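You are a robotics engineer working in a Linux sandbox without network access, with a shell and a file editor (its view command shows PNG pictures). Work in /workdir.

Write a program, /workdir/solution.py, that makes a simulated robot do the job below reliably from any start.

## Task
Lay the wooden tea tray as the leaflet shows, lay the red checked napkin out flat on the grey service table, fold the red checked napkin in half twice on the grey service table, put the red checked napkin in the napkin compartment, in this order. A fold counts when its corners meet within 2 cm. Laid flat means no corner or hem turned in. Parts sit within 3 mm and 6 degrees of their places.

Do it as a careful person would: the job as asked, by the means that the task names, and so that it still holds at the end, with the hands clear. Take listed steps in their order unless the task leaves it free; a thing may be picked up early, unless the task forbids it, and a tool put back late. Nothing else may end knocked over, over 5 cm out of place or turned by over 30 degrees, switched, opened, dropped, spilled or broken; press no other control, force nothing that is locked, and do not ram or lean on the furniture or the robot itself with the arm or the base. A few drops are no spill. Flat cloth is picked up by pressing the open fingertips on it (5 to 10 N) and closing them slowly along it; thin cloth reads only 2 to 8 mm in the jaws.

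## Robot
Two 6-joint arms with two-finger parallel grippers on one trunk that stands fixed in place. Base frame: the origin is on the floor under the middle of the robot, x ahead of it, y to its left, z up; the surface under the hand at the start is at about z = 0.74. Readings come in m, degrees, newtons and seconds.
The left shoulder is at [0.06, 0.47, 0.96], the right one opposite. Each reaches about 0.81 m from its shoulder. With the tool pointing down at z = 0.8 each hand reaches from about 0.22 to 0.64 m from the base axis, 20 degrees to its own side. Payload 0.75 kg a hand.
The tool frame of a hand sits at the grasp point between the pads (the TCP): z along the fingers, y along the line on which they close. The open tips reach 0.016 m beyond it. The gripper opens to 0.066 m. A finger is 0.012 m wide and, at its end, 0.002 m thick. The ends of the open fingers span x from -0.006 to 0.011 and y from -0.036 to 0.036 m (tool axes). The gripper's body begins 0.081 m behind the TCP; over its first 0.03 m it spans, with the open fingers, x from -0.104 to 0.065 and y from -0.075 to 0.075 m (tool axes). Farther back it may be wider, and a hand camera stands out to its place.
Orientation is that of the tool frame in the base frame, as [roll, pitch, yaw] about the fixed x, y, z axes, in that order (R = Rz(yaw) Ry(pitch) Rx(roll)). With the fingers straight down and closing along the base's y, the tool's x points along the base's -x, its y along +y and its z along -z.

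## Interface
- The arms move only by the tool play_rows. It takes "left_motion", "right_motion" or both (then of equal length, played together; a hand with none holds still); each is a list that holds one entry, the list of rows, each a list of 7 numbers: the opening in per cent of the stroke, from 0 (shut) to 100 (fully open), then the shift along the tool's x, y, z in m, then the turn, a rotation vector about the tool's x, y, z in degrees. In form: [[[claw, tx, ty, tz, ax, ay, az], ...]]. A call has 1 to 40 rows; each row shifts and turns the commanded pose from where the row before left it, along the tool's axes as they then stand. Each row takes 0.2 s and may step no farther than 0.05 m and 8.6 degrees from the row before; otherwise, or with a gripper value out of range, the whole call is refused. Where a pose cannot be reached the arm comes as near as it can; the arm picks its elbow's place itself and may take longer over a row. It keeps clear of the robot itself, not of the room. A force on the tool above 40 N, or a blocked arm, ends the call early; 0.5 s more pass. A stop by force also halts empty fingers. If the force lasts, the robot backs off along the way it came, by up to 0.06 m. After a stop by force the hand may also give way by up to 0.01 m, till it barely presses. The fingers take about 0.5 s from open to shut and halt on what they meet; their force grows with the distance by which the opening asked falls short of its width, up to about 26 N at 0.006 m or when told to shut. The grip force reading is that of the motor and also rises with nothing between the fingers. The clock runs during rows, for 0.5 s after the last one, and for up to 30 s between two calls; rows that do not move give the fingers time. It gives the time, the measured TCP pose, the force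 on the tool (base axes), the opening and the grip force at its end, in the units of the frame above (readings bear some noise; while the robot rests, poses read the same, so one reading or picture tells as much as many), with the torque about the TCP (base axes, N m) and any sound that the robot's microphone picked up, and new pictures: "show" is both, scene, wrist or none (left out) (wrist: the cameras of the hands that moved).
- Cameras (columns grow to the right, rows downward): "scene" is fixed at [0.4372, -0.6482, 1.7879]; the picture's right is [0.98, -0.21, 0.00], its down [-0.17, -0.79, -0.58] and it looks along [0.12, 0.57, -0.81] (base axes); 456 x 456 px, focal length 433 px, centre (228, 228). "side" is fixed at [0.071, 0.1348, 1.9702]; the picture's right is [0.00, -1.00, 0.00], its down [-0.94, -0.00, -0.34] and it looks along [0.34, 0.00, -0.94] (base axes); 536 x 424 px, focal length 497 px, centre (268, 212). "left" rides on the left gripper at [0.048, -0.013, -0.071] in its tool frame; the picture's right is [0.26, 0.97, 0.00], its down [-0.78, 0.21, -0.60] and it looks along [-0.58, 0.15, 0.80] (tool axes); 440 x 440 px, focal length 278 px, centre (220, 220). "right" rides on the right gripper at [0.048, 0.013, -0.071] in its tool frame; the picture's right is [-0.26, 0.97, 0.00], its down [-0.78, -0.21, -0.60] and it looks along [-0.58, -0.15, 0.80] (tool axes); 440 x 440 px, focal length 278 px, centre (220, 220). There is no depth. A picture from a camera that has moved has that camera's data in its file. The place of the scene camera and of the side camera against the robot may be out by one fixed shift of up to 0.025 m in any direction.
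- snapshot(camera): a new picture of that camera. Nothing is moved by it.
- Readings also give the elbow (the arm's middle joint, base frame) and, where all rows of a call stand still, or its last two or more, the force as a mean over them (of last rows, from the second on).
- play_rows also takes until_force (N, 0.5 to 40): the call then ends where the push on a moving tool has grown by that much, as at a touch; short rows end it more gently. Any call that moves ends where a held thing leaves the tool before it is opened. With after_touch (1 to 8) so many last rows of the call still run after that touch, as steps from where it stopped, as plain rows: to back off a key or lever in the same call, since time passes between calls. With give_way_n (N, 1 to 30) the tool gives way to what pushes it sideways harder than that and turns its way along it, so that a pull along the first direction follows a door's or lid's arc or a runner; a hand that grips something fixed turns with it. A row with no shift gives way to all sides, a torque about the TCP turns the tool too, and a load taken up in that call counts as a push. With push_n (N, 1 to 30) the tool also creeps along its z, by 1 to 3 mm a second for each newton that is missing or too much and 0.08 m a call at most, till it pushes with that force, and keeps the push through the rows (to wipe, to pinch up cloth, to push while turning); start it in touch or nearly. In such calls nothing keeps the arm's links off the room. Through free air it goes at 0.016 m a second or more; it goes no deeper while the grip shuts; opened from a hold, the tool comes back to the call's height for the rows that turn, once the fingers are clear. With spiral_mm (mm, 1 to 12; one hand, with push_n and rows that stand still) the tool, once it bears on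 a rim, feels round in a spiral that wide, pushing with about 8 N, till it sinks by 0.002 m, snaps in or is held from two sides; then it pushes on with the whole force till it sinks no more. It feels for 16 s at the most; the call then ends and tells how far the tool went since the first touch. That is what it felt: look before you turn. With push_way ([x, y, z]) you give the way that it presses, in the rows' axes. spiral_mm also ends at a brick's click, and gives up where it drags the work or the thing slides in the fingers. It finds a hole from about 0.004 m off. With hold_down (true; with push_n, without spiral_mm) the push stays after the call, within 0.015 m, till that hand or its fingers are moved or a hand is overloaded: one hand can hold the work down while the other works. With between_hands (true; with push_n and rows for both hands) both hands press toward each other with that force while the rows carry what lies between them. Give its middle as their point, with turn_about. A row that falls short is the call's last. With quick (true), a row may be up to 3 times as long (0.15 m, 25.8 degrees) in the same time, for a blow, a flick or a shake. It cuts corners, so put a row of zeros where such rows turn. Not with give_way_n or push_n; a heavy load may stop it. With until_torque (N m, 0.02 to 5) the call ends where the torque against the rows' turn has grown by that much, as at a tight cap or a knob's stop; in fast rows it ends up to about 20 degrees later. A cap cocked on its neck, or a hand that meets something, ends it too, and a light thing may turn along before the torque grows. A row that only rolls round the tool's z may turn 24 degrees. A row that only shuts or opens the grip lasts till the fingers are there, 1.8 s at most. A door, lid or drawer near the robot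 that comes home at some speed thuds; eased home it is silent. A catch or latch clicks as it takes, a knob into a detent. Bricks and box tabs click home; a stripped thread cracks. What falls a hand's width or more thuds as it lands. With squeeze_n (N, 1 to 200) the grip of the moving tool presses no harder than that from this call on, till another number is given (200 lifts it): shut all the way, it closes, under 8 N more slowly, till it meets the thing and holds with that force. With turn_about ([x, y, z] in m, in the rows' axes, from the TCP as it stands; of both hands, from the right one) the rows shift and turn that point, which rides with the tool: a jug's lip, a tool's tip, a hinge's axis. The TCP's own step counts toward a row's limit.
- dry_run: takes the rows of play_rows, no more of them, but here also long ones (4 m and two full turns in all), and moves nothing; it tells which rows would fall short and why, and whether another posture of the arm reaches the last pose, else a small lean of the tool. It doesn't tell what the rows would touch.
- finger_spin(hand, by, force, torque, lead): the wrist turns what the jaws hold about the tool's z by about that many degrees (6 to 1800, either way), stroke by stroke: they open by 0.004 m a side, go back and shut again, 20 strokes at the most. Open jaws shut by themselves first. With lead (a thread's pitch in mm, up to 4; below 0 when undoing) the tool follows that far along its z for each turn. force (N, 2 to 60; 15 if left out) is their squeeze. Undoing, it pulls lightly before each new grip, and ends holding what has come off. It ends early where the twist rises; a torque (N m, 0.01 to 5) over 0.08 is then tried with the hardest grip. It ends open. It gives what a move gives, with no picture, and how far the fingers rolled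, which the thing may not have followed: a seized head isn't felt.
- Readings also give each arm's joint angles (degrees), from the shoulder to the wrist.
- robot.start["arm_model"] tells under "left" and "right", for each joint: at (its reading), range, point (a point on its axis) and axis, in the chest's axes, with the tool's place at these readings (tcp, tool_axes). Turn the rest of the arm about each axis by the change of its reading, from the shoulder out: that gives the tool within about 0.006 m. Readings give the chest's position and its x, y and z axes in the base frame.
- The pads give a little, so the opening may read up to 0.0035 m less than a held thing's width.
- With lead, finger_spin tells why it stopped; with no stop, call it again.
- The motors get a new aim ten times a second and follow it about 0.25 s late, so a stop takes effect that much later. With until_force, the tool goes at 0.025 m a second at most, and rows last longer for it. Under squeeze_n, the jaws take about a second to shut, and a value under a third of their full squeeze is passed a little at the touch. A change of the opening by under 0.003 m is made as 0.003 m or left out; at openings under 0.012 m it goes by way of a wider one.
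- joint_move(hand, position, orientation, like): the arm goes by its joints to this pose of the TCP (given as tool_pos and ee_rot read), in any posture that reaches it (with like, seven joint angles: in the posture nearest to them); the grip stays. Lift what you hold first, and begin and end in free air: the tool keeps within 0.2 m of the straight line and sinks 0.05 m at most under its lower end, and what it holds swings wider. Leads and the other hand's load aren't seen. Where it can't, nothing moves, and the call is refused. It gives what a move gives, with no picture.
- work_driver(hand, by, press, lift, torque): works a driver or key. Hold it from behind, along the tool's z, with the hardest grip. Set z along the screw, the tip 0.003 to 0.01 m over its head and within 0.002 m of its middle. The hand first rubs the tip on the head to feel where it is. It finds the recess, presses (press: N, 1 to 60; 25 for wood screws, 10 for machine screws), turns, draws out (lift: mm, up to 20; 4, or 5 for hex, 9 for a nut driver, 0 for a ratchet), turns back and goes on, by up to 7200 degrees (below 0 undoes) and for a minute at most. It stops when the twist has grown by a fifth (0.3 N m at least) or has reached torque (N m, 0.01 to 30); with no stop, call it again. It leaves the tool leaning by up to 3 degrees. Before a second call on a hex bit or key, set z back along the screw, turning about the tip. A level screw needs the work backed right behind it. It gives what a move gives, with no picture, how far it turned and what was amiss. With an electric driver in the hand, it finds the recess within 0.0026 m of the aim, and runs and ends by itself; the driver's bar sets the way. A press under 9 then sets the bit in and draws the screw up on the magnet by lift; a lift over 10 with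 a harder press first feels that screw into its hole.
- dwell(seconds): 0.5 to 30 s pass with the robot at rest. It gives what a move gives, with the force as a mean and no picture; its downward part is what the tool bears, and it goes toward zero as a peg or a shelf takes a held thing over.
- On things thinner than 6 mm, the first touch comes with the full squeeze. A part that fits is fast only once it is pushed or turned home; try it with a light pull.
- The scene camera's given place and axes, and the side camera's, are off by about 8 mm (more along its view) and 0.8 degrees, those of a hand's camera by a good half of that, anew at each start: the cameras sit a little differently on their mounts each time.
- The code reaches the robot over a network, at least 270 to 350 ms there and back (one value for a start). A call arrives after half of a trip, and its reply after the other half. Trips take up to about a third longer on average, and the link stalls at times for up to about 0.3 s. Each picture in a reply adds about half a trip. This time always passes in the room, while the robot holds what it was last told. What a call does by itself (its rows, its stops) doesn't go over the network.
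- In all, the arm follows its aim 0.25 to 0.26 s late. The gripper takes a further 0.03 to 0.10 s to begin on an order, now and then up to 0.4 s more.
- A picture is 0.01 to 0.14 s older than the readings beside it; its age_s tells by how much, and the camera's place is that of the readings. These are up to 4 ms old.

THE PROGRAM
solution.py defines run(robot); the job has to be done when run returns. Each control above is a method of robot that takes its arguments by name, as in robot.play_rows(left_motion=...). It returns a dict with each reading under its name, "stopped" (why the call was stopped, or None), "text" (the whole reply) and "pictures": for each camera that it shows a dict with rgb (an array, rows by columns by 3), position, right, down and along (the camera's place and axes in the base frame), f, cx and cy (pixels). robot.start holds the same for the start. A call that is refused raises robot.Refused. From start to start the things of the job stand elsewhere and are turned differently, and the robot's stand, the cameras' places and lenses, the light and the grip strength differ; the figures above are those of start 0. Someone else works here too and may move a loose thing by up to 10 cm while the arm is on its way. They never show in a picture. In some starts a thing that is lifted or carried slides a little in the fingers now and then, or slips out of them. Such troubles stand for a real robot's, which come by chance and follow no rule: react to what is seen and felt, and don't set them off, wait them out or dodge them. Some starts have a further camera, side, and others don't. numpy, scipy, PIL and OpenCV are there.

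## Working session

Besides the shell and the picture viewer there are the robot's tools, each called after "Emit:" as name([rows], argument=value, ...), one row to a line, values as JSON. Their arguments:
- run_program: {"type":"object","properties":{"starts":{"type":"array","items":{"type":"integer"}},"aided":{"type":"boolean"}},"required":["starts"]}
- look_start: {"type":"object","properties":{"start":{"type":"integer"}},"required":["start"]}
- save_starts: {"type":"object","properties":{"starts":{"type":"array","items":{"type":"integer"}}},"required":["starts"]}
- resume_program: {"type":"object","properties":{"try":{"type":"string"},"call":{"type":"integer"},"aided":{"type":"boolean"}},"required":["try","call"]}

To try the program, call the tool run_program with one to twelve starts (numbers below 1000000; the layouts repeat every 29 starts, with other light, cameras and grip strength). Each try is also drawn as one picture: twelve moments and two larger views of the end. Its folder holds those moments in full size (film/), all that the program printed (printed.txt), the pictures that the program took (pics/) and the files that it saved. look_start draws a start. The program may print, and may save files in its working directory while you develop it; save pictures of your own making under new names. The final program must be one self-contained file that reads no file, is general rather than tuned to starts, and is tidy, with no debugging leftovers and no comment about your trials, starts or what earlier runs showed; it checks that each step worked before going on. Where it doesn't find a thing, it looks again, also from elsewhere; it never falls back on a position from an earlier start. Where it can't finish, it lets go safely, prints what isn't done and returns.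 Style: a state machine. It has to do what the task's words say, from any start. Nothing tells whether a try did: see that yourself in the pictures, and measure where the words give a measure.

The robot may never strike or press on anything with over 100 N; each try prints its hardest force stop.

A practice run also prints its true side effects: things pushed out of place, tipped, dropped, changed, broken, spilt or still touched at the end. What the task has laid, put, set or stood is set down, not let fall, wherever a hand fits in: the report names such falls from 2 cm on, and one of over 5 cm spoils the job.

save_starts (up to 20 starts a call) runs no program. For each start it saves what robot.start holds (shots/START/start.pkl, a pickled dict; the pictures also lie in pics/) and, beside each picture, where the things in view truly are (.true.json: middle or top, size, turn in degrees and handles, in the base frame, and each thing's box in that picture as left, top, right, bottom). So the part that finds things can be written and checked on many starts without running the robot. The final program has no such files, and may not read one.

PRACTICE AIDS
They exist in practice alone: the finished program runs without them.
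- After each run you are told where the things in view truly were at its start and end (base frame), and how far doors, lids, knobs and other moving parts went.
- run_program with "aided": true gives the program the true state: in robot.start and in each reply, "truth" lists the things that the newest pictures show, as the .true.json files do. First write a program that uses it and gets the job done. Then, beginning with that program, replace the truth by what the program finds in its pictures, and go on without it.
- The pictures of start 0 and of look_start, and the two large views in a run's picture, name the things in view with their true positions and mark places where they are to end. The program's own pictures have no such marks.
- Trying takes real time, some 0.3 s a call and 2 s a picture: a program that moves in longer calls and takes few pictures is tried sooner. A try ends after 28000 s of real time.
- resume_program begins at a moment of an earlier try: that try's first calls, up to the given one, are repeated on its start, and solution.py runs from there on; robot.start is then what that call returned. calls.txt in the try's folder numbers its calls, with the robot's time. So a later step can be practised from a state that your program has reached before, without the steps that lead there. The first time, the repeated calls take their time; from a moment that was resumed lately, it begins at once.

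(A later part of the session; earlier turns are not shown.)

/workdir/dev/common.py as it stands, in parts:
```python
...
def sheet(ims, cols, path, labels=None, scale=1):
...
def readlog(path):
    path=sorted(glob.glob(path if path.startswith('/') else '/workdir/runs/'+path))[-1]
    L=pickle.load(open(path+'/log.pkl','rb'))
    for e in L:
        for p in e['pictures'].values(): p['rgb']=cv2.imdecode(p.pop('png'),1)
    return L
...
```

```bash
cd /workdir/dev; cat xt.py xf.py xg.py; cat ../solution.py
```

```text
"""tea set with truth, and the flip"""
from xq import *
NAMES={POT:'small steel teapot',INFUSER:'tea infuser',LID:'teapot lid',CUP:'clay cup'}
SURVEY=[([.36,.28],.34,0),([.40,.50],.34,0),([.62,.30],.34,0),([.62,.48],.34,0)]
MOVED={}
def tpose(s,p):
    if p in MOVED: return MOVED[p]
    t=s.r.truth[NAMES[p]]; return Pose(np.array([*t['centre'][:2],t['foot_top_z'][0]]),spin(t['yaw']))
def transit(s,h,P,**kw):
    a=s.rig[h].pose; up=lambda Q:Q.raised(max(.885-Q.p[2],0)); return s.rig.go(h,up(a),up(P),P,**kw)
def tell(s,p,tag,goal):
    t=s.r.truth[NAMES[p]]; P=tpose(s,p); print('  ',tag,np.round((P.p-goal.p)*1000,1),'yaw %.0f'%wrap(t['yaw']-bearing(goal.R[:,0])),'tilt',t['tilt'],'fresh' if NAMES[p] in s.r.fresh else 'stale')
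def err(s,h,G): return np.round((s.rig[h].pose(TIP)-G(TIP))*1000,1)
def move(s,h,p,goal,keep,W,above=0):
    rig=s.rig; arm=rig[h]; T=lambda t:setattr(s.r,'tag',f'{h} {p.name} {t}')
    for k in range(4):
        src=tpose(s,p); T('far'); transit(s,h,viewpoint(arm,src([0,0,p.height]),.21,0,0),opening=FULL_OPENING,rest=1,show=True)
        src=tpose(s,p); take,put=plan_grip(h,p,src,goal,W,keep)
        T('near'); transit(s,h,Pose(src([0,0,p.height])-take.R@(TIP+[0,0,.035]),take.R),rest=1,show=True)
        if norm(tpose(s,p).p-src.p)<.004: break
        print('   MOVED',k,np.round((tpose(s,p).p-src.p)*1000))
    T('down'); top=p.height-p.grip_height+.008
    rig.go(h,take.raised(top+.008),opening=p.opening,step=.015); rig.settle({h:take.raised(top)},.001,3); st=rig.go(h,take,step=.008,rest=1,show=True); e0=err(s,h,take)
    rig.settle({h:take},.001,2); e1=err(s,h,take); 
    T('grip'); rig.grip([h],max(p.width+.002,.0125),2); rig.grip([h],0,1,show=True); held=arm.pose.inverse()@src
    print(h,p.name,'lean %.0f'%np.degrees(np.arccos(-take.R[2,2])),'down',e0,e1,'shut',err(s,h,take),'w',arm.opening,arm.squeeze,st or ''); tell(s,p,'gripped',src)
    T('lift'); P=arm.pose; st=rig.go(h,take.raised(.015),step=.008,rest=1,show=True); tell(s,p,'lifted w%.4f'%arm.opening,arm.pose@held)
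    want=(put@take.inverse()@src); want=Pose(goal.p,goal.R if keep else want.R); put=want@held.inverse()
    def floor(f):
        d=np.abs(s.tray.inverse()(f)[:2])-TRAY_HALF; return .04 if d.max()<p.radius+.012 else .015
    route=low_route(h,p,held,take,put,W,floor); T('carry'); st=rig.go(h,*route,put.raised(max(route[-1].p[2]-put.p[2],0)),step=.025,rest=1,show=True)
    if st: print('   STOP',st[:100])
    tell(s,p,'carried w%.4f'%arm.opening,arm.pose@held)
    T('set'); es=[]
    if p is INFUSER and h=='right': rig.settle({h:put.raised(.062)},.001,3); es.append(err(s,h,put))
    hover=put.raised(above+(.012 if p is LID and h=='right' else .005)); rig.go(h,hover,step=.012,rest=1); es.append(err(s,h,put))
    for k in range(4 if h=='right' else 0):
        if norm(level(arm.pose(TIP)-hover(TIP)))<.0005: break
        rig.go(h,hover,rest=1); es.append(err(s,h,put))
    st=rig.go(h,put.raised(above-.002),step=.004,rest=1,show=True); es.append(err(s,h,put)); print('   set',*es,'F',arm.force,st or ''); tell(s,p,'set',want)
    T('open'); rig.grip([h],min(p.width+.014,FULL_OPENING),2); rig.go(h,arm.pose.raised(top+.006),step=.01,rest=0)
    T('after'); rig.go(h,Pose(want([0,0,p.height])-put.R@(TIP+[0,0,.045]),put.R),opening=FULL_OPENING,rest=1,show=True); tell(s,p,'AFTER',want)
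    if MOCK: MOVED[p]=want
def tea(s):
    rig=s.rig; s.r.tag='survey parts'
    for c,d,roll in SURVEY: transit(s,'left',viewpoint(rig['left'],np.array([*c,.77]),d,0,roll),opening=FULL_OPENING,rest=1,show=True)
    tray=Pose(at_height(s.r.truth['wooden tea tray']['centre'],TABLE_Z)) if 'wooden tea tray' in s.r.truth else s.tray
    for p in PARTS:
        W={q:tpose(s,q) for q in PARTS if q is not p and not(q is not POT and PARTS.index(q)<PARTS.index(p))}
        move(s,'left',p,Pose(np.array([s.tray.p[0]-.08,.03,.741])),False,W); transit(s,'left',PARKED['left'])
        goal=s.tray@Pose(p.place,spin(-90))
        if p in(INFUSER,LID): goal=Pose(tpose(s,POT).p+(p.place-POT.place),goal.R)
        move(s,'right',p,goal,p is POT,W,.013 if p is INFUSER else 0)
        s.r.tag=f'check {p.name}'; transit(s,'right',viewpoint(rig['right'],goal([0,0,p.height/2]),.2,0,0),rest=1,show=True)
        if p is not CUP: transit(s,'right',PARKED['right'])
    transit(s,'right',PARKED['right'])
def two_layers(s,edge,n,w=.06,nudge=.015,inset=.006,push=10,lean=10,drop=.002):
    """edge: point on the lower layer's edge; n: inward"""
    rig=s.rig; h='right'; R=facing(bearing(n)-90,lean); ax=np.cross(UP,n)
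    inner=at_height(edge+(inset+w)*n,TABLE_Z+.001); flat=standing_on(inner-w/2*n,R); A=flat.turned(turn(3*ax),inner); G=flat.turned(turn(-np.degrees(drop/w)*ax),inner)
    transit(s,h,A.raised(.04).shifted(-nudge*n),opening=w,rest=1,show=True); pressed=press_down(rig,{h:A.shifted(-nudge*n)},w,3); log=[]
    off=lambda:(rig[h].pose(toe(R))-flat(toe(R)))@n
    log.append(off())
    for k in range(2):
        if off()<-.003: rig.go(h,rig[h].pose.shifted((-off()-.001)*n),step=.005,rest=1,**pressed); log.append(off())
    s.r.snapshot(camera=h); C=s.C(); E=(C[1]-C[2])@n
    P=rig[h].pose; pressed['push_n']=push
    rig.go(h,P.turned(G.R@P.R.T,P(toe(R))+w/2*n),rest=1,**pressed); log.append(off()); level_fingers(rig,{h:G},pressed); log.append(off())
    d=rig[h].pose.R.T@n; ws=np.linspace(w,w-nudge,5)
    rig.play({h:[[100*b/FULL_OPENING,*(-d*(a-b)/2),0,0,0] for a,b in zip(ws,ws[1:])]},show=True,**pressed); log.append(off()+nudge/2); C=s.C(); E2=(C[1]-C[2])@n
    gather(rig,[h],pressed,n); p1=rig[h].pose(toe(R)); w1=rig[h].opening
    rig.go(h,standing_on(at_height(p1,TABLE_Z+.025),R),opening=0,step=.01,rest=1,show=True); C=s.C()
    print('  two',np.round(np.array(log)*1000,1),'E %.0f %.0f'%(E*1000,E2*1000),'w %.1f %.1f'%(w1*1000,rig[h].opening*1000),'z',np.round((C[[1,2],2]-.74)*1000),'in',round((p1-edge)@n*1000))
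    return p1,C[[1,2],2].min()>.753
def corners(s,tag,cam='scene'):
    s.r.tag=tag; s.r.snapshot(camera=cam); C=s.C(); d=np.linalg.norm(C[:,None]-C,axis=2)*1000; B=s.rig['right'].pose(TIP)
    print('C',tag,'c3',np.round(C[3,:2],3),*[','.join(map(str,p)) for p in np.round((C-C[3])[:3]*1000).astype(int)],'| max',round(d.max()),'top',s.N()['top_z'],'hand',np.round((B-C[3])*1000),'w',*[round(s.rig[h].opening*1e4) for h in HANDS])
def flip(s,short=.035,far=.014,jaws='y',**kw):
    rig=s.rig; s.r.tag='F1 done'; cl=see(s,'F1 done',(.36,.17),('scene',)); transit(s,'left',PARKED['left']); rel(s,'F1 done')
    for k in range(3):
        C=s.C(); C[:,2]=TABLE_Z
        if MOCK: C=np.array([[.27,.36,.74],[.27,.05,.74],[.27,.045,.74],[.27,.36,.74]])
        n=unit(C[[0,3]].mean(0)-C[[1,2]].mean(0)); e=np.cross(n,UP); s.r.tag='pair'
        base=C[2]+e*(max(0,(C[1]-C[2])@e)+.011); p1,ok=two_layers(s,base,n,**kw)
        if ok or MOCK: break
        back=standing_on(at_height(p1-.012*n,TABLE_Z+.008),rig['right'].pose.R); rig.go('right',back,step=.015); rig.grip(['right'],.035,1)
        rig.go('right',back.shifted(-.015*n).raised(.012),back.shifted(-.02*n).raised(.10),step=.02,show=True)
    else: return
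    inward=(p1-base)@n; f=bearing(e)
    depth=cl.edge(p1-.01*n+.03*e,e,.012)[0]+.03 if not MOCK else .15
    span=Span(None,0,0,(8,33),(True,False)).through(at_height(p1+(depth-far)*e-(inward-.03)*n,TABLE_Z),at_height(p1,TABLE_Z))
    a=next((a for a in(8,6,4,2) if within_reach('left',replace(span,leans=(a,0)).upright('left'))),0); span.leans=(a,41-a)
    R1=facing(f,41-a); rig.go('right',standing_on(at_height(p1,TABLE_Z+.008),R1),step=.01)
    G=standing_on(span.end('left'),facing(f,-a)); print('  M lean',a,'len',round(span.length*1000),'clear',round(1000*clearance(G,rig['right'].pose)),'reach',within_reach('left',G),within_reach('right',rig['right'].pose))
    s.r.tag='M'; transit(s,'left',G.raised(.08).shifted(.02*e),opening=.045); rig.go('left',G.raised(.04),rest=1,show=True)
    pressed=press_down(rig,{'left':G},.045,7); gather(rig,['left'],pressed); pm=rig['left'].pose(toe(G.R))
    span=span.through(at_height(pm,TABLE_Z),at_height(rig['right'].pose(toe(R1)),TABLE_Z)); span.centre[2]=0
    s.r.tag='up'; rig.follow({h:[span.pose(h,.03)] for h in HANDS},opening=0,step=.008,rest=1,show=True); print('  held',[rig[h].opening for h in HANDS])
    X=span.centre[0]; at=lambda y,b=None:replace(span,centre=np.array([X,y,0]),bearing=span.bearing-f)
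    s.r.tag='drag'; st=rig.follow({h:[at(y).pose(h,z) for y,z in((.03,.07),(-.04,.12),(-.085,.15))] for h in HANDS},step=.02,rest=1,show=True); corners(s,'drag')
    C=s.C(); L=C[[0,3]].mean(0); X+=(L[0]-at_height(base,0)[0])*.5; ye=L[1]-short-(inward-.05) if not MOCK else .1; K=[at(ye-d).poses(z) for d,z in((.135,.135),(.075,.11),(.035,.065),(.01,.025),(0,.01))]
    print('  clear',[round(1000*clearance(k['left'],k['right'])) for k in K],'reach',[all(within_reach(h,k[h]) for h in HANDS) for k in K],'ye %.3f'%ye,st or '')
    s.r.tag='flip'; st=rig.follow({h:[k[h] for k in K] for h in HANDS},step=.015,rest=1,show=True); corners(s,'low')
    s.r.tag='open'; rig.grip(HANDS,.03,2,show=True); corners(s,'open')
    rig.follow({h:[K[-1][h].shifted(a*np.array([0,1,0])+u*UP) for a,u in((.02,.004),(.04,.008),(.05,.03),(.03,.13))] for h in HANDS},step=.012)
    cl=see(s,'F2 done',(X+.01,.04),()); corners(s,'F2 done'); return cl
"""the flip, second go"""
from xq import *
from xt import transit
SIDE={'left':-1,'right':1}
def plat(P):
    c,r=hand_balls(P,0.0); d=np.hypot(np.maximum(c[:,0]-PLATFORM_FRONT,0),np.maximum(c[:,2]-PLATFORM_TOP,0)); return (d-r).min()
def okay(h,P): return within_reach(h,P) and joints_of(h,P)[2]>32 and plat(P)>.012
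def hold(h,pt,f,lean,roll):
    R=facing(f,lean)
    for r in sorted(range(-20,56),key=lambda r:abs(r-roll)):
        P=Pose(pt-R@TIP,R).turned(turn(SIDE[h]*r*heading(f)),pt)
        if okay(h,P): return P
    print('  NOHOLD',h,pt); return Pose(pt-R@TIP,R).turned(turn(SIDE[h]*max(roll,40)*heading(f)),pt)
def clr(s,h,P): o=s.rig['left' if h=='right' else 'right'].pose; return round(1000*(clearance(P,o) if h=='left' else clearance(o,P)))
def edge_pinch(s,h,edge,n,w0,w,inset,push,lean,drop=.002,tilt=8,show=True):
    rig=s.rig; ax=np.cross(UP,n); centre=at_height(edge+(inset+w/2)*n,TABLE_Z+.001)
    for lean in range(lean,45):
        R=facing(bearing(n)-90,lean); flat=standing_on(centre,R); A=flat.turned(turn(tilt*(w0<w)*ax),centre+w0/2*n); G=flat.turned(turn(-np.degrees(drop/w)*ax),centre+w/2*n)
        if all(okay(h,P) for P in(A,G,G.shifted(w0/2*n),A.raised(.04))): break
    else: print('  NOLEAN')
    off=lambda:round((rig[h].pose(toe(R))-centre)@n*1000,1); log=[]; c=clr(s,h,A); st=[]
    transit(s,h,A.raised(.04),opening=w0,rest=1,show=show)
    if w0<w:
        pressed=press_down(rig,{h:A},w0,3); log.append(off()); st.append(rig.grip([h],w,4,**pressed)); log.append(off())
        P=rig[h].pose; pressed['push_n']=push
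        st.append(rig.go(h,P.turned(G.R@P.R.T,P(toe(R))+w/2*P.R[:,1]*np.sign(P.R[:,1]@n)),rest=1,**pressed)); level_fingers(rig,{h:G},pressed)
    else: pressed=press_down(rig,{h:G},w,push)
    log.append(off()); 
    if show: s.r.snapshot(camera=h)
    C=s.C(); E=(C[1]-C[2])@n; E2=(rig[h].pose(toe(R))-C[2])@n-w/2
    gather(rig,[h],pressed,n*w0/w); p1=rig[h].pose(toe(R)); w1=rig[h].opening; log.append(off()-w0*500)
    print('  pinch',h,'lean',lean,'clr',c,np.array(log),'E %.0f outer %.0f'%(E*1000,E2*1000),'w %.1f'%(w1*1000),*[x[:40] for x in st if x],(s.r.log[-1]['stopped'] or '')[:40])
    return at_height(rig[h].pose(TIP),TABLE_Z),lean
def corners(s,tag,cam='scene',h=None):
    s.r.tag=tag; s.r.snapshot(camera=cam); C=s.C(); d=np.linalg.norm(C[:,None]-C,axis=2)*1000
    print('C',tag,'c3',np.round(C[3,:2],3),*[','.join(map(str,p)) for p in np.round((C-C[3])[:3]*1000).astype(int)],'| max',round(d.max()),'top',s.N()['top_z'],*(['hand',np.round((s.rig[h].pose(TIP)-C[3])*1000),'w',*[round(s.rig[h].opening*1e4) for h in HANDS]] if h else []))
def flip2(s,near,w0,w,inset,push=10,ye=.13,low=.010,rise=.004,rolls=(30,10),mw=.045):
    rig=s.rig; far=HANDS[near=='left']; cl=see(s,'F1 done',(.37,.1),('scene',)); C=s.C()
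    print('F1',np.round((C[0]-C[3])*1000),np.round((C[1]-C[2])*1000),'c2',C[2])
    for h in HANDS: transit(s,h,hold(h,np.array([.36,-.2*SIDE[h]+.03,.93]),0,0,10))
    C[:,2]=TABLE_Z
    if MOCK: C=np.array([[.30,.26,.74],[.30,-.05,.74],[.30,-.055,.74],[.30,.26,.74]])
    n=unit(C[[0,3]].mean(0)-C[[1,2]].mean(0)); e=np.cross(n,UP); f=bearing(e); K=C[[1,2]].mean(0)
    depth=cl.edge(K+.035*n+.03*e,e,.012)[0]+.03 if not MOCK else .165
    M=K+(depth-.016)*e; M=M-n*(cl.edge(M-.01*e+.06*n,-n,.008)[0]-.06 if not MOCK else 0)
    s.r.tag='M'; pm,lm=edge_pinch(s,far,M,n,mw,mw,.002,7,0,0)
    roll=dict(zip(HANDS,rolls)); lean={far:0,near:8}
    rig.go(far,hold(far,pm+.012*UP,f,lm,0),hold(far,pm+.012*UP,f,0,30),opening=0,rest=1); print('  M w',rig[far].opening,'depth',round(depth*1000))
    for k in range(3):
        s.r.tag='pair'; s.r.snapshot(camera='scene'); C=s.C()
        if MOCK: C=np.array([[.30,.26,.74],[.30,-.05,.74],[.30,-.055,.74],[.30,.26,.74]])
        base=C[2]+e*(max(0,(C[1]-C[2])@e)+.012)+n*min(0,(C[1]-C[2])@n)
        pk,lk=edge_pinch(s,near,base,n,w0,w,inset,push,12)
        rig.go(near,hold(near,pk+.028*UP,f,lk,0),opening=0,step=.01,rest=1,show=True); D=s.C(); ok=D[[1,2],2].min()>.755
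        print('  lifted w',rig[near].opening,*[np.round((D[i]-rig[near].pose(TIP))*1000) for i in(1,2)],'left end',np.round((D[0]-D[3])*1000)[:2],ok)
        if ok or MOCK: break
        back=hold(near,pk-.005*n+.009*UP,f,lk,0); rig.go(near,back,step=.015); rig.grip([near],.025,1)
        rig.go(near,back.shifted(-.05*n).raised(.004),back.shifted(-.05*n).raised(.10),step=.02,show=True)
    else: rig.grip(HANDS,.03,1); return
    T=(pk-C[[1,2]].mean(0))@n; side=(pk-C[[1,2]].mean(0))@e; gap=pm-pk; gap=gap-.003*e
    def at(p,z,f=f): return {h:hold(h,at_height(p+(h==far)*gap,TABLE_Z+z),f,lean[h],roll[h]) for h in HANDS}
    def run(K,tag,**kw):
        s.r.tag=tag; st=rig.follow({h:[k[h] for k in K] for h in HANDS},rest=1,show=True,**kw); c=min(clearance(k['left'],k['right']) for k in K)
        if st or c<.012: print('  !',tag,round(c*1000),(st or '')[:80])
    L=C[[0,3]].mean(0); drag=max(L[1]-T-ye,0); P=pk-drag*n
    run([at(pk,.03),at(pk-drag/2*n+.01*n,.09),at(P+.075*n,.15)],'up',step=.02); corners(s,'up',h=near)
    C=s.C() if not MOCK else C-drag*n; end=C[[0,3]].mean(0)-T*n+side*e
    run([at(end-d*n,z) for d,z in((.11,.13),(.06,.095),(.025,.05),(.006,.02),(0,low))],'flip',step=.015); corners(s,'low',h=near)
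    K=at(end,low); s.r.tag='open'; wo=.022
    K={h:P.shifted(wo/2*P.R[:,1]*np.sign(P.R[2,1])) for h,P in K.items()}
    run([K],'open',opening=wo)
    run([{h:K[h].shifted(a*n+u*UP) for h in HANDS} for a,u in((T+.005,rise),(T+.02,.03),(T,.13))],'out',step=.012)
    cl=see(s,'F2 done',(.38,.08),()); corners(s,'F2 done'); return cl
"""the flip, third go: scoops with short tails"""
from xf import *
def holdp(h,pt,f,lean,roll):
    R=facing(f,lean); return Pose(pt-R@TIP,R).turned(turn(SIDE[h]*roll*heading(f)),pt)
def fine(h,P): return within_reach(h,P) and joints_of(h,P)[2]>35 and joints_of(h,P)[4]>22 and plat(P)>.012 and floor_gap(h,P)>.012
def opts(h,pts,f,want):
    o=[((l-want[0])**2+.4*(r-want[1])**2,l,r) for l in range(-20,41,5) for r in range(-5,46,5)]
    return [(c,l,r,[holdp(h,p,f,l,r) for p in pts]) for c,l,r in sorted(o) if all(fine(h,holdp(h,p,f,l,r)) for p in pts)]
def solve(pts,f,want,gap=.014):
    """pts: by hand, lists of points that share one attitude"""
    A,B=[opts(h,pts[h],f,want[h]) for h in HANDS]
    for _,i,j in sorted((a[0]+b[0],i,j) for i,a in enumerate(A) for j,b in enumerate(B))[:1500]:
        if clearance(A[i][3][0],B[j][3][0])>gap: return {'left':A[i][1:3],'right':B[j][1:3]}
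    print('  NOPAIR',len(A),len(B),pts); return {h:(O[0][1:3] if O else want[h]) for h,O in zip(HANDS,(A,B))}
def scoop_pose(h,edge,n,pin,w,lean,drop):
    ax=np.cross(UP,n); inner=at_height(edge+pin*n,TABLE_Z+.002)
    for lean in range(lean,45):
        G=standing_on(inner-w/2*n,facing(bearing(n)-90,lean)).turned(turn(-np.degrees(drop/w)*ax),inner)
        if all(fine(h,P) for P in(G,G.shifted((w/2+.01)*n),G.raised(.04))): return G,lean
    print('  NOLEAN'); return G,lean
def scoop(s,h,G,n,w,push,extra=.006,ids=()):
    rig=s.rig; c=clr(s,h,G); t=toe(G.R); transit(s,h,G.raised(.04),opening=w,rest=1,show=True)
    pressed=press_down(rig,{h:G},w,push); p0=rig[h].pose(t); roll=np.degrees(rig[h].pose.R[:,1]@n*rig[h].pose.R[2,1]); s.r.snapshot(camera=h); C=s.C()
    widths=np.r_[np.linspace(w,.0125,7),.004,.004]; d=rig[h].pose.R.T@n; rig[h].direction[1]=-1
    st=rig.play({h:[[100*b/FULL_OPENING*(b>.01),*d*((a-b)/2+extra/2*(i<2)),0,0,0] for i,(a,b) in enumerate(zip(widths,widths[1:]))]},**pressed); p1=rig[h].pose(t)
    print('  scoop',h,'clr',c,'land %.1f z %.1f roll %.1f'%((p0-G(t))@n*1000,(p0[2]-.74)*1000,roll),'pin',[round((p0-C[i])@n*1000+w*500) for i in ids],'slid %.1f w %.1f'%((p1-p0)@n*1000-w*500,rig[h].opening*1000),(st or '')[:40])
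    return at_height(rig[h].pose(TIP),TABLE_Z)
def flip3(s,near,pin,drop,push,ye,mpin,out=.012,low=.010,rise=.004,ahead=.012,wo=.02):
    rig=s.rig; far=HANDS[near=='left']; cl=see(s,'F1 done',(.37,.1),('scene',)); C=s.C(); w=pin+out
    print('F1',np.round((C[0]-C[3])*1000),np.round((C[1]-C[2])*1000),'c2',C[2])
    for h in HANDS: transit(s,h,hold(h,np.array([.36,-.2*SIDE[h]+.03,.93]),0,0,10))
    C[:,2]=TABLE_Z; MC=np.array([[.30,.26,.74],[.30,-.05,.74],[.30,-.055,.74],[.30,.26,.74]])+[0,.04*(near=="right"),0]
    if MOCK: C=MC
    n=unit(C[[0,3]].mean(0)-C[[1,2]].mean(0)); e=np.cross(n,UP); f=bearing(e); K=C[[1,2]].mean(0)
    depth=cl.edge(K+.035*n+.03*e,e,.012)[0]+.03 if not MOCK else .16
    M=K+(depth-.013)*e; M=M-n*(cl.edge(M-.01*e+.06*n,-n,.008)[0]-.06 if not MOCK else 0)
    s.r.tag='M'; GM,lm=scoop_pose(far,M,n,mpin,mpin+out,0,.0015); pm=scoop(s,far,GM,n,mpin+out,8,.014)
    for k in range(3):
        s.r.tag='pair'; s.r.snapshot(camera='scene'); C=s.C() if not MOCK else MC
        base=C[2]+e*(max(0,(C[1]-C[2])@e)+.011)+n*(C[1]-C[2])@n/2*n if 0 else C[2]+e*(max(0,(C[1]-C[2])@e)+.011)+((C[1]-C[2])@n)/2*n
        G,lk=scoop_pose(near,base,n,pin,w,16,drop)
        if k==0:
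            pt=pm+.012*UP; O=opts(far,[pt],f,(0,15)); cs=[min(clearance(*((o[3][0],Q) if far=='left' else (Q,o[3][0]))) for Q in(G,G.raised(.04),G.shifted(w/2*n),G.raised(.1))) for o in O]
            i=next((i for i,c in enumerate(cs) if c>.014),int(np.argmax(cs))); rig.go(far,holdp(far,pt,f,lm,0),O[i][3][0],opening=0,rest=1); print('  M w',rig[far].opening,'depth',round(depth*1000),'lean',lm,O[i][1:3]); want={far:O[i][1:3],near:(lk,0)}
        pk=scoop(s,near,G,n,w,push,.003,ids=(1,2))
        rig.go(near,holdp(near,pk+.03*UP,f,lk,0),opening=0,step=.01,rest=1,show=True); D=s.C(); tip=rig[near].pose(TIP); ok=D[[1,2],2].min()>.748 and norm(D[1]-D[2])<.025
        print('  lifted w',rig[near].opening,*[np.round((D[i]-tip)*1000) for i in(1,2)],'left end',np.round((D[0]-D[3])*1000)[:2],ok)
        if ok or MOCK: break
        back=holdp(near,pk+.008*UP,f,lk,0); rig.go(near,back,step=.015); rig.grip([near],.02,1)
        rig.go(near,back.shifted(-pin*n).raised(.004),back.shifted(-pin*n).raised(.10),step=.02,show=True)
    else: rig.grip(HANDS,.03,1); return
    T=pin; side=(pk-C[[1,2]].mean(0))@e; gap0=pm-pk-.002*e; gap1=gap0@e*e+(pin-mpin)*n; gap=gap0
    def at(p,z,more=()):
        nonlocal want
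        pts={h:[at_height(p+(h==far)*gap,TABLE_Z+z)+m for m in(0*UP,*more)] for h in HANDS}; want=solve(pts,f,want)
        return {h:holdp(h,pts[h][0],f,*want[h]) for h in HANDS}
    def run(K,tag,**kw):
        s.r.tag=tag; st=rig.follow({h:[k[h] for k in K] for h in HANDS},rest=1,show=True,**kw); c=min(clearance(k['left'],k['right']) for k in K)
        t=[l for l in s.r.log[-1]['text'].split('\n') if 'short by' in l]
        if st or c<.012 or t: print('  !',tag,round(c*1000),(st or '')[:80],[x[:10]+x[55:120] for x in t])
    L=C[[0,3]].mean(0); drag=max(L[1]-T-ye,0); P=pk-drag*n
    K=[at(pk,.03),at(pk-drag/2*n+.01*n,.09)]; gap=(gap0+gap1)/2; run(K+[at(P+.075*n,.15-pin/3)],'up',step=.02); corners(s,'up',h=near); gap=gap1
    C=s.C() if not MOCK else C-drag*n; end=C[[0,3]].mean(0)-T*n+side*e; comb=((T+ahead)*n+rise*UP,(T+ahead+.005)*n+.04*UP)
    K=[at(end-d*n,z) for d,z in((.09,.115),(.05,.085),(.02,.045))]+[at(end-.006*n,.02,comb),at(end,low,comb)]; print('  end',want)
    run(K[:-1],'flip',step=.015); rig.settle(K[-2],.002,2); run(K[-1:],'flip',step=.006); corners(s,'low',h=near)
    K={h:P.shifted(wo/2*P.R[:,1]*np.sign(P.R[2,1])) for h,P in K[-1].items()}
    run([K],'open',opening=wo); corners(s,'open',h=near)
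    run([{h:K[h].shifted(comb[0]) for h in HANDS}],'comb',step=.008); corners(s,'comb',h=near)
    run([{h:K[h].shifted(v) for h in HANDS} for v in(comb[1],T*n+.12*UP)],'out',step=.015)
    cl=see(s,'F2 done',(.38,.06),()); corners(s,'F2 done'); return cl

def carry2(s,cl,mode):
    rig=s.rig; h='right'; box=s.tray(COMPARTMENT); transit(s,'left',PARKED['left']); Y=np.array([0,1.,0])
    def log(t):
        s.r.tag='C '+t; s.r.snapshot(camera='scene'); C=s.C(); P=C-C[3]; print('  K',t,*['%d,%d'%tuple(p[:2]) for p in np.round(P[:3]*1000)],'w',round(rig[h].opening*1e4),'top',s.N()['top_z'])
    if mode in 'ac':
        n=heading(cl.yaw+90); edge=cl.centre-n*cl.edge(cl.centre,-n,.015)[0]; pin=.018 if mode=='a' else .045; goal=Y
    else:
        edge=cl.corners[np.argmax(cl.corners@[1,-1,0])]; n=unit(level(cl.centre-edge)); pin=.035; goal=heading(135)
    w=pin+.014; G,l=scoop_pose(h,edge,n,pin,w,8 if mode in 'ac' else 18,.003); s.r.tag='C scoop'
    p=scoop(s,h,G,n,w,7,.003); log('shut'); one=lambda q,z,d=goal:holdp(h,at_height(q,TABLE_Z+z),bearing(d)-90,l,0)
    rig.go(h,one(p,.035,n),opening=0,step=.01,rest=1,show=True); log('lift')
    if mode in 'ac':
        E=box-(.088-pin)*Y; rig.go(h,one(box+.16*Y,.05),step=.02,rest=1); log('drag'); rig.go(h,one(box+.07*Y,.05),one(box-.02*Y,.04),one(E,.018),step=.02,rest=1)
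    elif mode=='b':
        E=box-(.117-pin)*goal; rig.go(h,one(p+.03*n,.12,n),one(p+.12*n,.2,n),one(p+.15*n,.25,n),one(E+.21*goal,.25),step=.025,rest=3); log('drag')
        rig.go(h,*[one(E+d*goal,z) for d,z in((.2,.2),(.13,.165),(.075,.11),(.03,.05),(0,.018))],step=.02,rest=1)
    else:
        E=box-(.117-pin)*goal; rig.go(h,one(E+.14*goal,.08),step=.02,rest=1); log('drag'); rig.go(h,one(E+.05*goal,.06),one(E,.018),step=.02,rest=1)
    log('low'); P=one(E,.018); rig.grip([h],.022,2); rig.go(h,P.shifted(-pin*.7*goal).raised(.022),P.shifted(-pin*.7*goal).raised(.12),step=.012)
    s.r.tag='C done'; rig.go(h,viewpoint(rig[h],box,.28,0,0),opening=FULL_OPENING,rest=1,show=True); rig.go(h,PARKED[h]); log('done')
import sys; sys.path.insert(0,'/workdir/dev')
from harness import wrap as hwrap
from xg import *
V={9:(.048,.002,10,.025,'a'),17:(.048,.002,10,.048,'b'),21:(.048,.003,8,.025,'c'),25:(.048,.003,8,.048,'d'),37:(.042,.002,10,.025,'b'),38:(.042,.002,10,.042,'a'),
   44:(.042,.003,8,.025,'d'),46:(.042,.003,8,.042,'c'),50:(.053,.002,10,.025,'b'),54:(.053,.002,10,.035,'c'),69:(.053,.003,8,.035,'d'),70:(.053,.003,8,.035,'a')}
def main(robot):
    s=X(robot); s.calib(); rig=s.rig; k=start_no(); v=V[k]; print(v)
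    fold1b(s,.44,.125)
    cl=flip3(s,'right',*v[:3],.085,v[3])
    if cl: carry2(s,cl,v[4])
    print('done')
run=hwrap(main)
```

```bash
cd /workdir/dev; cat common.py harness.py mock.py lib.py show.py shw.py calls.py
```

```text
import pickle, json, glob, os, numpy as np, cv2
from PIL import Image, ImageDraw
def load(s):
    return pickle.load(open(f'/workdir/shots/{s}/start.pkl','rb'))
def truth(s):
    d={}
    for f in glob.glob(f'/workdir/shots/{s}/pics/*.true.json'):
        for t in json.load(open(f))['things']: d[t['name']]=t
    return d
def sheet(ims, cols, path, labels=None, scale=1):
    ims=[np.asarray(i) for i in ims]
    ims=[np.dstack([i]*3) if i.ndim==2 else i for i in ims]
    if scale!=1: ims=[cv2.resize(i,None,fx=scale,fy=scale,interpolation=cv2.INTER_CUBIC if scale>1 else cv2.INTER_AREA) for i in ims]
    h=max(i.shape[0] for i in ims); w=max(i.shape[1] for i in ims)
    rows=(len(ims)+cols-1)//cols
    S=np.zeros((rows*h,cols*w,3),np.uint8)
    for k,i in enumerate(ims):
        r,c=divmod(k,cols); S[r*h:r*h+i.shape[0],c*w:c*w+i.shape[1]]=i
        if labels: cv2.putText(S,str(labels[k]),(c*w+4,r*h+16),0,0.55,(255,255,0),1,cv2.LINE_AA)
    Image.fromarray(S).save(path)
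def proj(p,X):
    d=np.asarray(X,float)-p['position']; z=d@p['along']
    return np.stack([p['cx']+p['f']*(d@p['right'])/z,p['cy']+p['f']*(d@p['down'])/z],-1)
def back(p,uv,z):
    uv=np.asarray(uv,float)
    d=np.asarray(p['along'])+((uv[...,0:1]-p['cx'])*p['right']+(uv[...,1:2]-p['cy'])*p['down'])/p['f']
    return p['position']+d*((z-p['position'][2])/d[...,2:3])
def circ(c,r,z,n=64):
    a=np.linspace(0,2*np.pi,n,endpoint=False); return np.stack([c[0]+r*np.cos(a),c[1]+r*np.sin(a),np.full(n,z)],1)
def crop(im,c,h,k,gain=1.0):
    M=np.array([[k,0,(h-c[0])*k],[0,k,(h-c[1])*k]],float)
    o=cv2.warpAffine(im,M,(int(2*h*k),int(2*h*k)),flags=cv2.INTER_CUBIC)
    return np.clip(o*gain,0,255).astype(np.uint8),(lambda uv:(np.asarray(uv)-c+h)*k)
def dots(im,uv,col=(255,255,0),r=1):
    for u in np.asarray(uv).reshape(-1,2):
        if np.all(np.abs(u)<1e4): cv2.circle(im,(int(round(u[0]*16)),int(round(u[1]*16))),r*16,col,-1,cv2.LINE_AA,4)
def ortho(p,x0,x1,y0,y1,z,res=0.001):
    """rows: x falling, columns: y falling (as the robot sees it)"""
    X,Y=np.meshgrid(np.arange(x1,x0,-res),np.arange(y1,y0,-res),indexing='ij')
    uv=proj(p,np.stack([X,Y,np.full_like(X,z)],-1)).astype(np.float32)
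    return cv2.remap(p['rgb'],uv[...,0]-0.5,uv[...,1]-0.5,cv2.INTER_CUBIC)
def readlog(path):
    path=sorted(glob.glob(path if path.startswith('/') else '/workdir/runs/'+path))[-1]
    L=pickle.load(open(path+'/log.pkl','rb'))
    for e in L:
        for p in e['pictures'].values(): p['rgb']=cv2.imdecode(p.pop('png'),1)
    return L
np.set_printoptions(precision=4,suppress=True,linewidth=200)
from scipy.spatial.transform import Rotation as _Rot
def views(L,lib,h):
    """calibrated views of a log: [(entry, View, tool)]"""
    Pose,View=lib['Pose'],lib['View']
    tool=lambda e:Pose(np.array(e[h+'_tool_pos']),_Rot.from_euler('xyz',e[h+'_ee_rot'],degrees=True).as_matrix())
    es=[e for e in L if h in e['pictures']]
    best=None
    for e in [e for e in es if e[h+'_grip_width']>.0655][:4]:
        m=tool(e).inverse()@View(e['pictures'][h]).camera; m.R=_Rot.from_matrix(m.R).as_matrix()
        r=lib['locate_camera'](e['pictures'][h],m,0.066)
        if best is None or r[1]>best[1]: best=r
    out=[]
    for e in es:
        v=View(e['pictures'][h],tool(e)@best[0]); lib['hide_fingers'](v,tool(e),e[h+'_grip_width']); out.append((e,v,tool(e)))
    return out
def truths(L):
    T={}
    for e in L:
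        for t in e.get('truth',[]): T[t['name']]=t
        e['T']=dict(T)
    for e in L: e['T']={**T,**e['T']}
def draw(v,pts,k=1,gain=1.3,c=None,h=220,mask=False):
    im=v.rgb.copy()
    if mask: im[...,2]=np.where(v.clear<.5,np.maximum(im[...,2],90),im[...,2])
    im,T=crop(im,np.array([220,220]) if c is None else c,h,k,gain)
    for P,col in zip(pts,[(255,255,0),(0,255,255),(255,0,255),(0,255,0)]*5): dots(im,T(v.project(P)),col)
    return im
def scatter(x,y,c=None,w=260,h=220,title=''):
    im=np.full((h,w,3),255,np.uint8); x=np.asarray(x,float); y=np.asarray(y,float); c=np.zeros(len(x),int) if c is None else np.asarray(c,int)
    x0,x1,y0,y1=x.min(),x.max(),y.min(),y.max(); U=lambda a:10+(a-x0)/(x1-x0+1e-12)*(w-20); V=lambda b:h-16-(b-y0)/(y1-y0+1e-12)*(h-36)
    cv2.line(im,(0,int(V(0))),(w,int(V(0))),(200,200,200)); cv2.line(im,(int(np.clip(U(0),-9,w+9)),0),(int(np.clip(U(0),-9,w+9)),h),(200,200,200))
    for a,b,k in zip(x,y,c): cv2.circle(im,(int(U(a)),int(V(b))),1,[(220,0,0),(0,0,220),(0,160,0),(200,0,200),(0,0,0)][k%5],-1)
    cv2.putText(im,'%s y %.3g..%.3g'%(title,y0,y1),(2,12),0,.4,(0,0,0)); cv2.putText(im,'x %.3g..%.3g'%(x0,x1),(2,h-3),0,.4,(0,0,0)); cv2.rectangle(im,(0,0),(w-1,h-1),(0,0,0))
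    return im
def rig_of(L,lib):
    class R_: pass
    r=R_(); r.start=L[0]
    if 'left' not in L[0]['pictures'] or 'right' not in L[0]['pictures']:
        r.start=dict(L[0],pictures={h:next(e for e in L if h in e['pictures'])['pictures'][h] for h in('left','right')})
    rig=lib['Rig'](r); ns=[e['notes'] for e in L if 'cal' in e.get('notes',{})]
    if ns:
        for h in ('left','right'): a=rig[h]; a.offsets,a.shift,p,R=ns[-1]['cal'][h]; a.mount=lib['Pose'](p,R)
        rig.tray=lib['Pose'](*ns[-1]['tray'])
    return rig
"""Development only: records every reply of the robot."""
import pickle, time, sys, traceback, numpy as np, cv2
class Rec:
    def __init__(s,robot):
        s._r=robot; s.truth={}; s.fresh={}; s.start=robot.start; s.Refused=robot.Refused; s.log=[]; s.tag='start'; s.n=0; s.last=robot.start
        s._add('start',{},robot.start,0)
    def _add(s,name,kw,r,dt):
        e={k:v for k,v in r.items() if k!='pictures'}
        e['pictures']={c:dict({k:v for k,v in p.items() if k!='rgb'},png=cv2.imencode('.png',p['rgb'],[cv2.IMWRITE_PNG_COMPRESSION,1])[1]) for c,p in r.get('pictures',{}).items()}
        e.update(call=name,kw=kw,tag=s.tag,real=dt,n=s.n)
        if name=='snapshot':
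            for k,v in s.last.items():
                if k not in e: e[k]=v
        else: s.last={k:v for k,v in r.items() if k not in('pictures','truth')}
        if 'truth' in r: s.truth={**s.truth,**{t['name']:t for t in r['truth']}}; s.fresh={t['name']:t for t in r['truth']}
        s.log.append(e)
    def note(s,**kw): s.log[-1].setdefault('notes',{}).update(kw)
    def __getattr__(s,name):
        f=getattr(s._r,name)
        def g(**kw):
            t=time.time(); r=f(**kw); s.n+=1; s._add(name,kw,r,time.time()-t); return r
        return g
    def save(s): pickle.dump(s.log,open('log.pkl','wb'))
def wrap(fn):
    def run(robot):
        r=Rec(robot); out=sys.stdout; f=open('out.txt','w'); sys.stdout=f; t=time.time()
        try: fn(r)
        except Exception: traceback.print_exc(file=f); traceback.print_exc(file=out)
        finally:
            sys.stdout=out; f.close(); r.save()
            L=open('out.txt').read().strip().split('\n'); print(L[-1][:200],'| real %.0f'%(time.time()-t))
    return run
"""Smoke test: perfect arms, start pictures only."""
import sys, runpy, os, copy
from common import *
from scipy.spatial.transform import Rotation as Rot
import lib as B
class Refused(Exception): pass
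class Mock:
    Refused=Refused
    def __init__(s,k):
        k%=29; s.start=load(k); s.start["truth"]=list(truth(k).values()); s.s=dict(s.start); s.n=0
        s.dir={h:np.zeros(6) for h in('left','right')}
    def reply(s,cams):
        r={k:v for k,v in s.s.items() if k!='arm_model'}; r['pictures']={c:s.start['pictures'][c] for c in cams}; r['text']='time'; s.n+=1
        assert s.n<3000
        return r
    def play_rows(s,left_motion=None,right_motion=None,show='none',**kw):
        import json; json.dumps([left_motion,right_motion,kw]); moved=[]
        if left_motion and right_motion: assert len(left_motion[0])==len(right_motion[0])
        for h,m in(('left',left_motion),('right',right_motion)):
            if not m: continue
            moved.append(h); assert 1<=len(m[0])<=40,len(m[0])
            p=np.array(s.s[h+'_tool_pos']); R=Rot.from_euler('xyz',s.s[h+'_ee_rot'],degrees=True)
            j=B.joints_of(h,B.Pose(p,R.as_matrix())); c=B.pose_of(h,j+B.joint_lag(j,s.dir[h]))
            for r in m[0]:
                assert 0<=r[0]<=100 and np.linalg.norm(r[1:4])<=0.05 and np.linalg.norm(r[4:])<=8.6,r
                c=c@B.Pose(np.array(r[1:4]),B.turn(r[4:])); cj=B.joints_of(h,c); k=cj
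                for _ in range(3): lo,hi=cj-B.joint_lag(k,np.ones(6)),cj-B.joint_lag(k,-np.ones(6)); k=np.clip(j,lo,hi)
                j=k; s.dir[h]=1-2*(j-lo)/(hi-lo)
            P=B.pose_of(h,j); p,R=P.p,Rot.from_matrix(P.R)
            s.s[h+'_tool_pos']=list(p); s.s[h+'_ee_rot']=list(R.as_euler('xyz',degrees=True)); s.s[h+'_grip_width']=max(r[0]*0.00066,0.002)
        s.s['time']+=0.2*len(m[0] if m else left_motion[0])+0.8
        return s.reply({'none':[],'wrist':moved,'both':moved+['scene'],'scene':['scene']}[show])
    def snapshot(s,camera): return s.reply([camera])
    def dwell(s,seconds): return s.reply([])
    def joint_move(s,hand,position,orientation,like=None):
        s.s[hand+'_tool_pos']=list(position); s.s[hand+'_ee_rot']=list(orientation); return s.reply([])
os.makedirs('/tmp/mock',exist_ok=True); os.chdir('/tmp/mock')
m=Mock(int(sys.argv[1]) if len(sys.argv)>1 else 0); runpy.run_path('/workdir/solution.py')['run'](m); print('calls',m.n,'time',m.s['time'])
import glob as _g
for _f in sorted(_g.glob('/workdir/dev/src/*.py')): exec(compile(open(_f).read(),_f,'exec'))
"""show.py RUN cam tag1,tag2 starts... : sheet of snapshots"""
import sys
from common import *
run,cam,tags=sys.argv[1:4]; ims=[]; lab=[]; tags=tags.split(',')
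for s in sys.argv[4:]:
    L=readlog(f'{run}_start{s}')
    for t in tags:
        c=cam
        if ':' in t: c,t=t.split(':')
        k=-1
        if '#' in t: t,k=t.split('#'); k=int(k)
        es=[e for e in L if e['tag']==t and c in e['pictures']]
        if not es: ims.append(np.zeros((10,10,3),np.uint8)); lab.append(''); continue
        p=es[min(k,len(es)-1)]['pictures'][c]
        if c=='side': im=ortho(p,.17,.66,-.19,.39,.745,.0018)
        elif c=='scene':
            u=proj(p,[.42,.07,.8]); d=np.linalg.norm(p['position']-[.42,.07,.8]); h=p['f']*.27/d; im=crop(p['rgb'],u,h,150/h)[0]
        else: im=cv2.resize(p['rgb'],(300,300),interpolation=cv2.INTER_AREA)
        ims.append(np.clip(im*(110/max(im.mean(),40))**.7,0,255).astype(np.uint8)); lab.append(f'{s} {t}')
sheet(ims,len(tags) if len(tags)>2 else 4 if len(tags)==2 else 5,'/workdir/view/a.png',lab)
"""shw.py RUN "cam:tag#k,..." crop starts"""
import sys
from common import *
run,tags,cr=sys.argv[1:4]; ims=[]; lab=[]; tags=tags.split(','); cx,cy,h,out=map(float,cr.split(','))
for s in sys.argv[4:]:
    L=readlog(f'{run}_start{s}')
    for t in tags:
        c,t=t.split(':'); k=-1
        if '#' in t: t,k=t.split('#'); k=int(k)
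        es=[e for e in L if e['tag']==t and c in e['pictures']]
        if not es: ims.append(np.zeros((10,10,3),np.uint8)); lab.append(''); continue
        im=crop(es[min(k,len(es)-1)]['pictures'][c]['rgb'],np.array([cx,cy]),h,out/2/h)[0]
        ims.append(np.clip(im*(105/max(im.mean(),30))**.8,0,255).astype(np.uint8)); lab.append(f'{s} {t}')
sheet(ims,len(tags) if len(tags)>3 else 6,'/workdir/view/a.png',lab)
import sys
from common import *
from lib import *
run,h,tags=sys.argv[1:4]; L=readlog(run); rig=rig_of(L,globals()); a=rig[h]; prev=None
for e in L:
    if h+'_tool_pos' not in e: continue
    a.read(e); P=a.pose; j=np.array(e[h+'_joint angles'])
    if any(t in e['tag'] for t in tags.split(',')) and h+'_motion' in e['kw']:
        rows=np.array(e['kw'][h+'_motion'][0]); Q=prev
        for r in rows: Q=Q@Pose(r[1:4],turn(r[4:]))
        print(e['n'],e['tag'][-14:],len(rows),'cmd',np.round((Q(TIP)-prev(TIP))*1000,1),'got',np.round((P(TIP)-prev(TIP))*1000,1),'tip',np.round(P(TIP),4),'w%.1f'%(a.opening*1000),'F',np.round(a.force),'j',np.round(j[[0,1,3,4,5,6]]),{k:v for k,v in e['kw'].items() if k=='push_n'} or '',(e['stopped'] or '')[:40],[l[:100] for l in e['text'].split('\n') if 'short' in l or 'reach' in l][:1] or '')
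    prev=P
```

```bash
cd /workdir/dev; ls ../runs | grep -E '^(006|016)' | tr '\n' ' '; cat > /tmp/v1.py <<'E'
import sys; sys.path.insert(0,'/workdir/dev')
from common import *
ims=[];lab=[]
for d in sorted(glob.glob('/workdir/runs/016_*'))[:3]:
    L=readlog(d)
    for e in [e for e in L if e['tag']=='survey parts' and 'left' in e['pictures']]:
        ims.append(e['pictures']['left']['rgb']); lab.append(d[-7:])
sheet(ims,4,'/workdir/view/a.png',lab,.85)
E
python3 /tmp/v1.py
```

```text
006_start40 006_start41 006_start44 006_start47 006_start49 006_start53 006_start55 006_start61 016_start60 016_start61 016_start62 016_start63 016_start69 016_start70 016_start72 016_start76 016_start78 016_start82 016_start84 016_start85 
```

View /workdir/view/a.png

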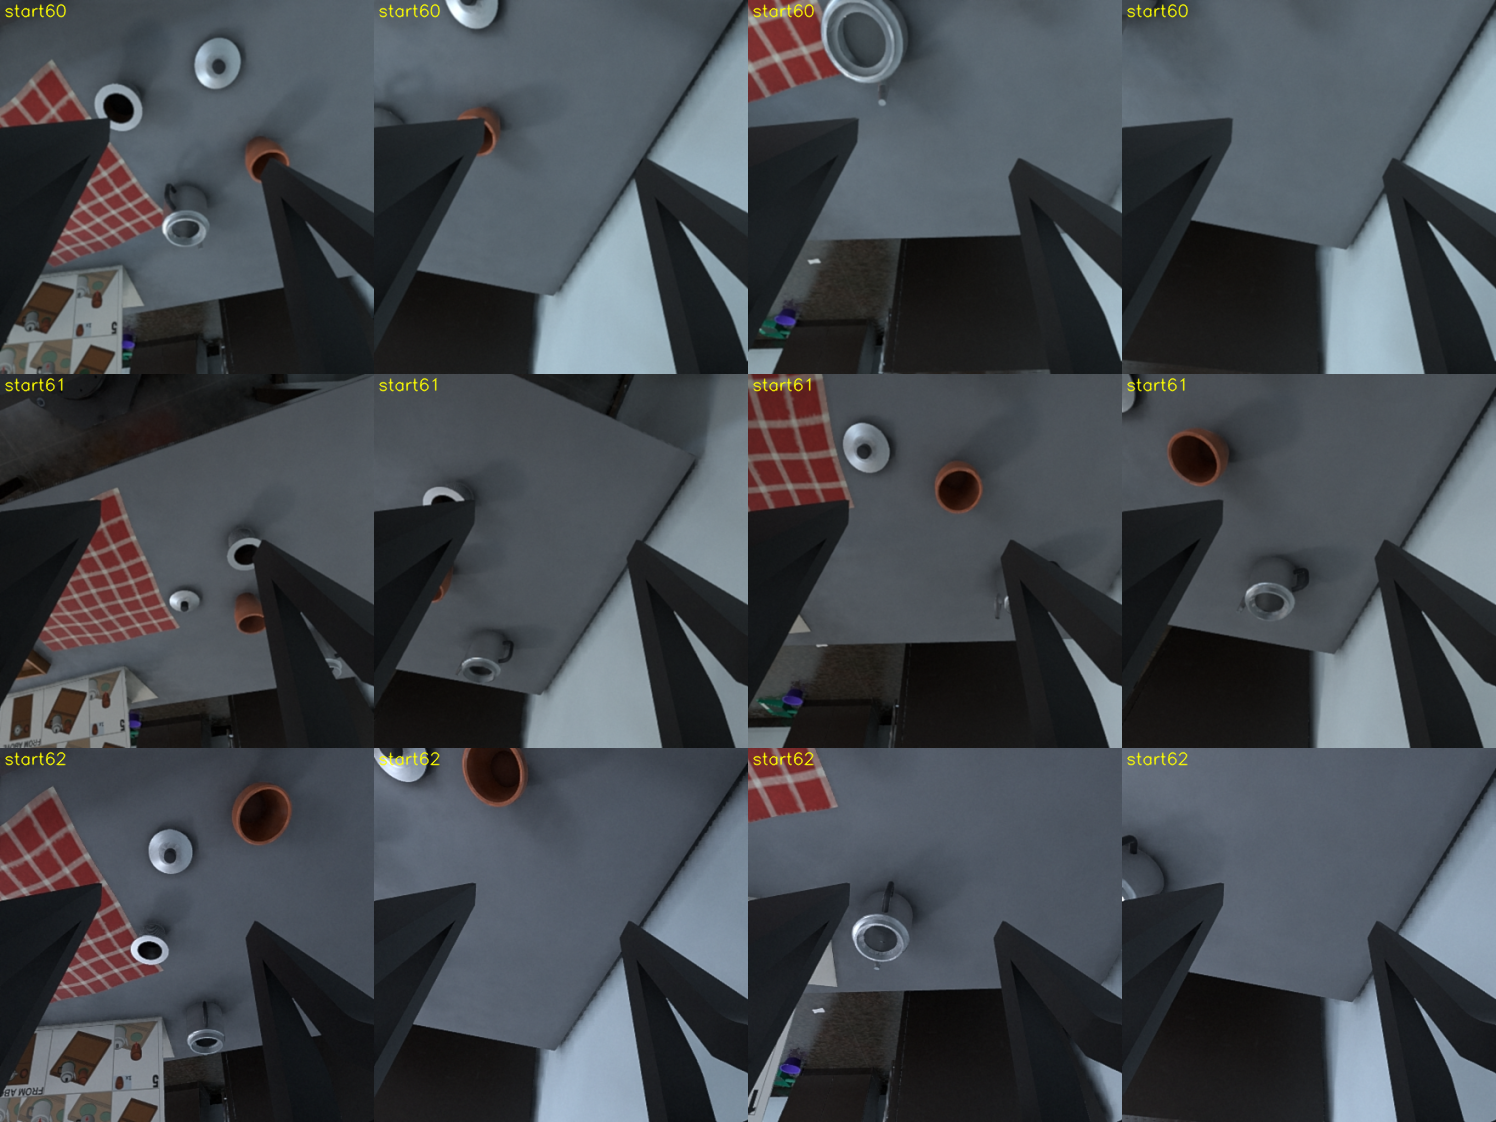

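```bash
cd /workdir/dev; cat > /tmp/v2.py <<'E'
import sys; sys.path.insert(0,'/workdir/dev')
from common import *
ims=[];lab=[]
for d in sorted(glob.glob('/workdir/runs/016_*'))[1:9:2]:
    L=readlog(d)
    for h,t in [('left','left teapot far'),('left','left teapot near'),('right','right teapot far'),('right','right teapot set'),('right','check teapot')]:
        es=[e for e in L if e['tag']==t and h in e['pictures']]
        ims.append(es[-1]['pictures'][h]['rgb'][:330,40:400]); lab.append(d[-2:]+t)
sheet(ims,5,'/workdir/view/a.png',lab,.85)
E
python3 /tmp/v2.py
```

```text
Traceback (most recent call last):
  File "/tmp/v2.py", line 8, in <module>
    ims.append(es[-1]['pictures'][h]['rgb'][:330,40:400]); lab.append(d[-2:]+t)
               ~~^^^^
IndexError: list index out of range
```

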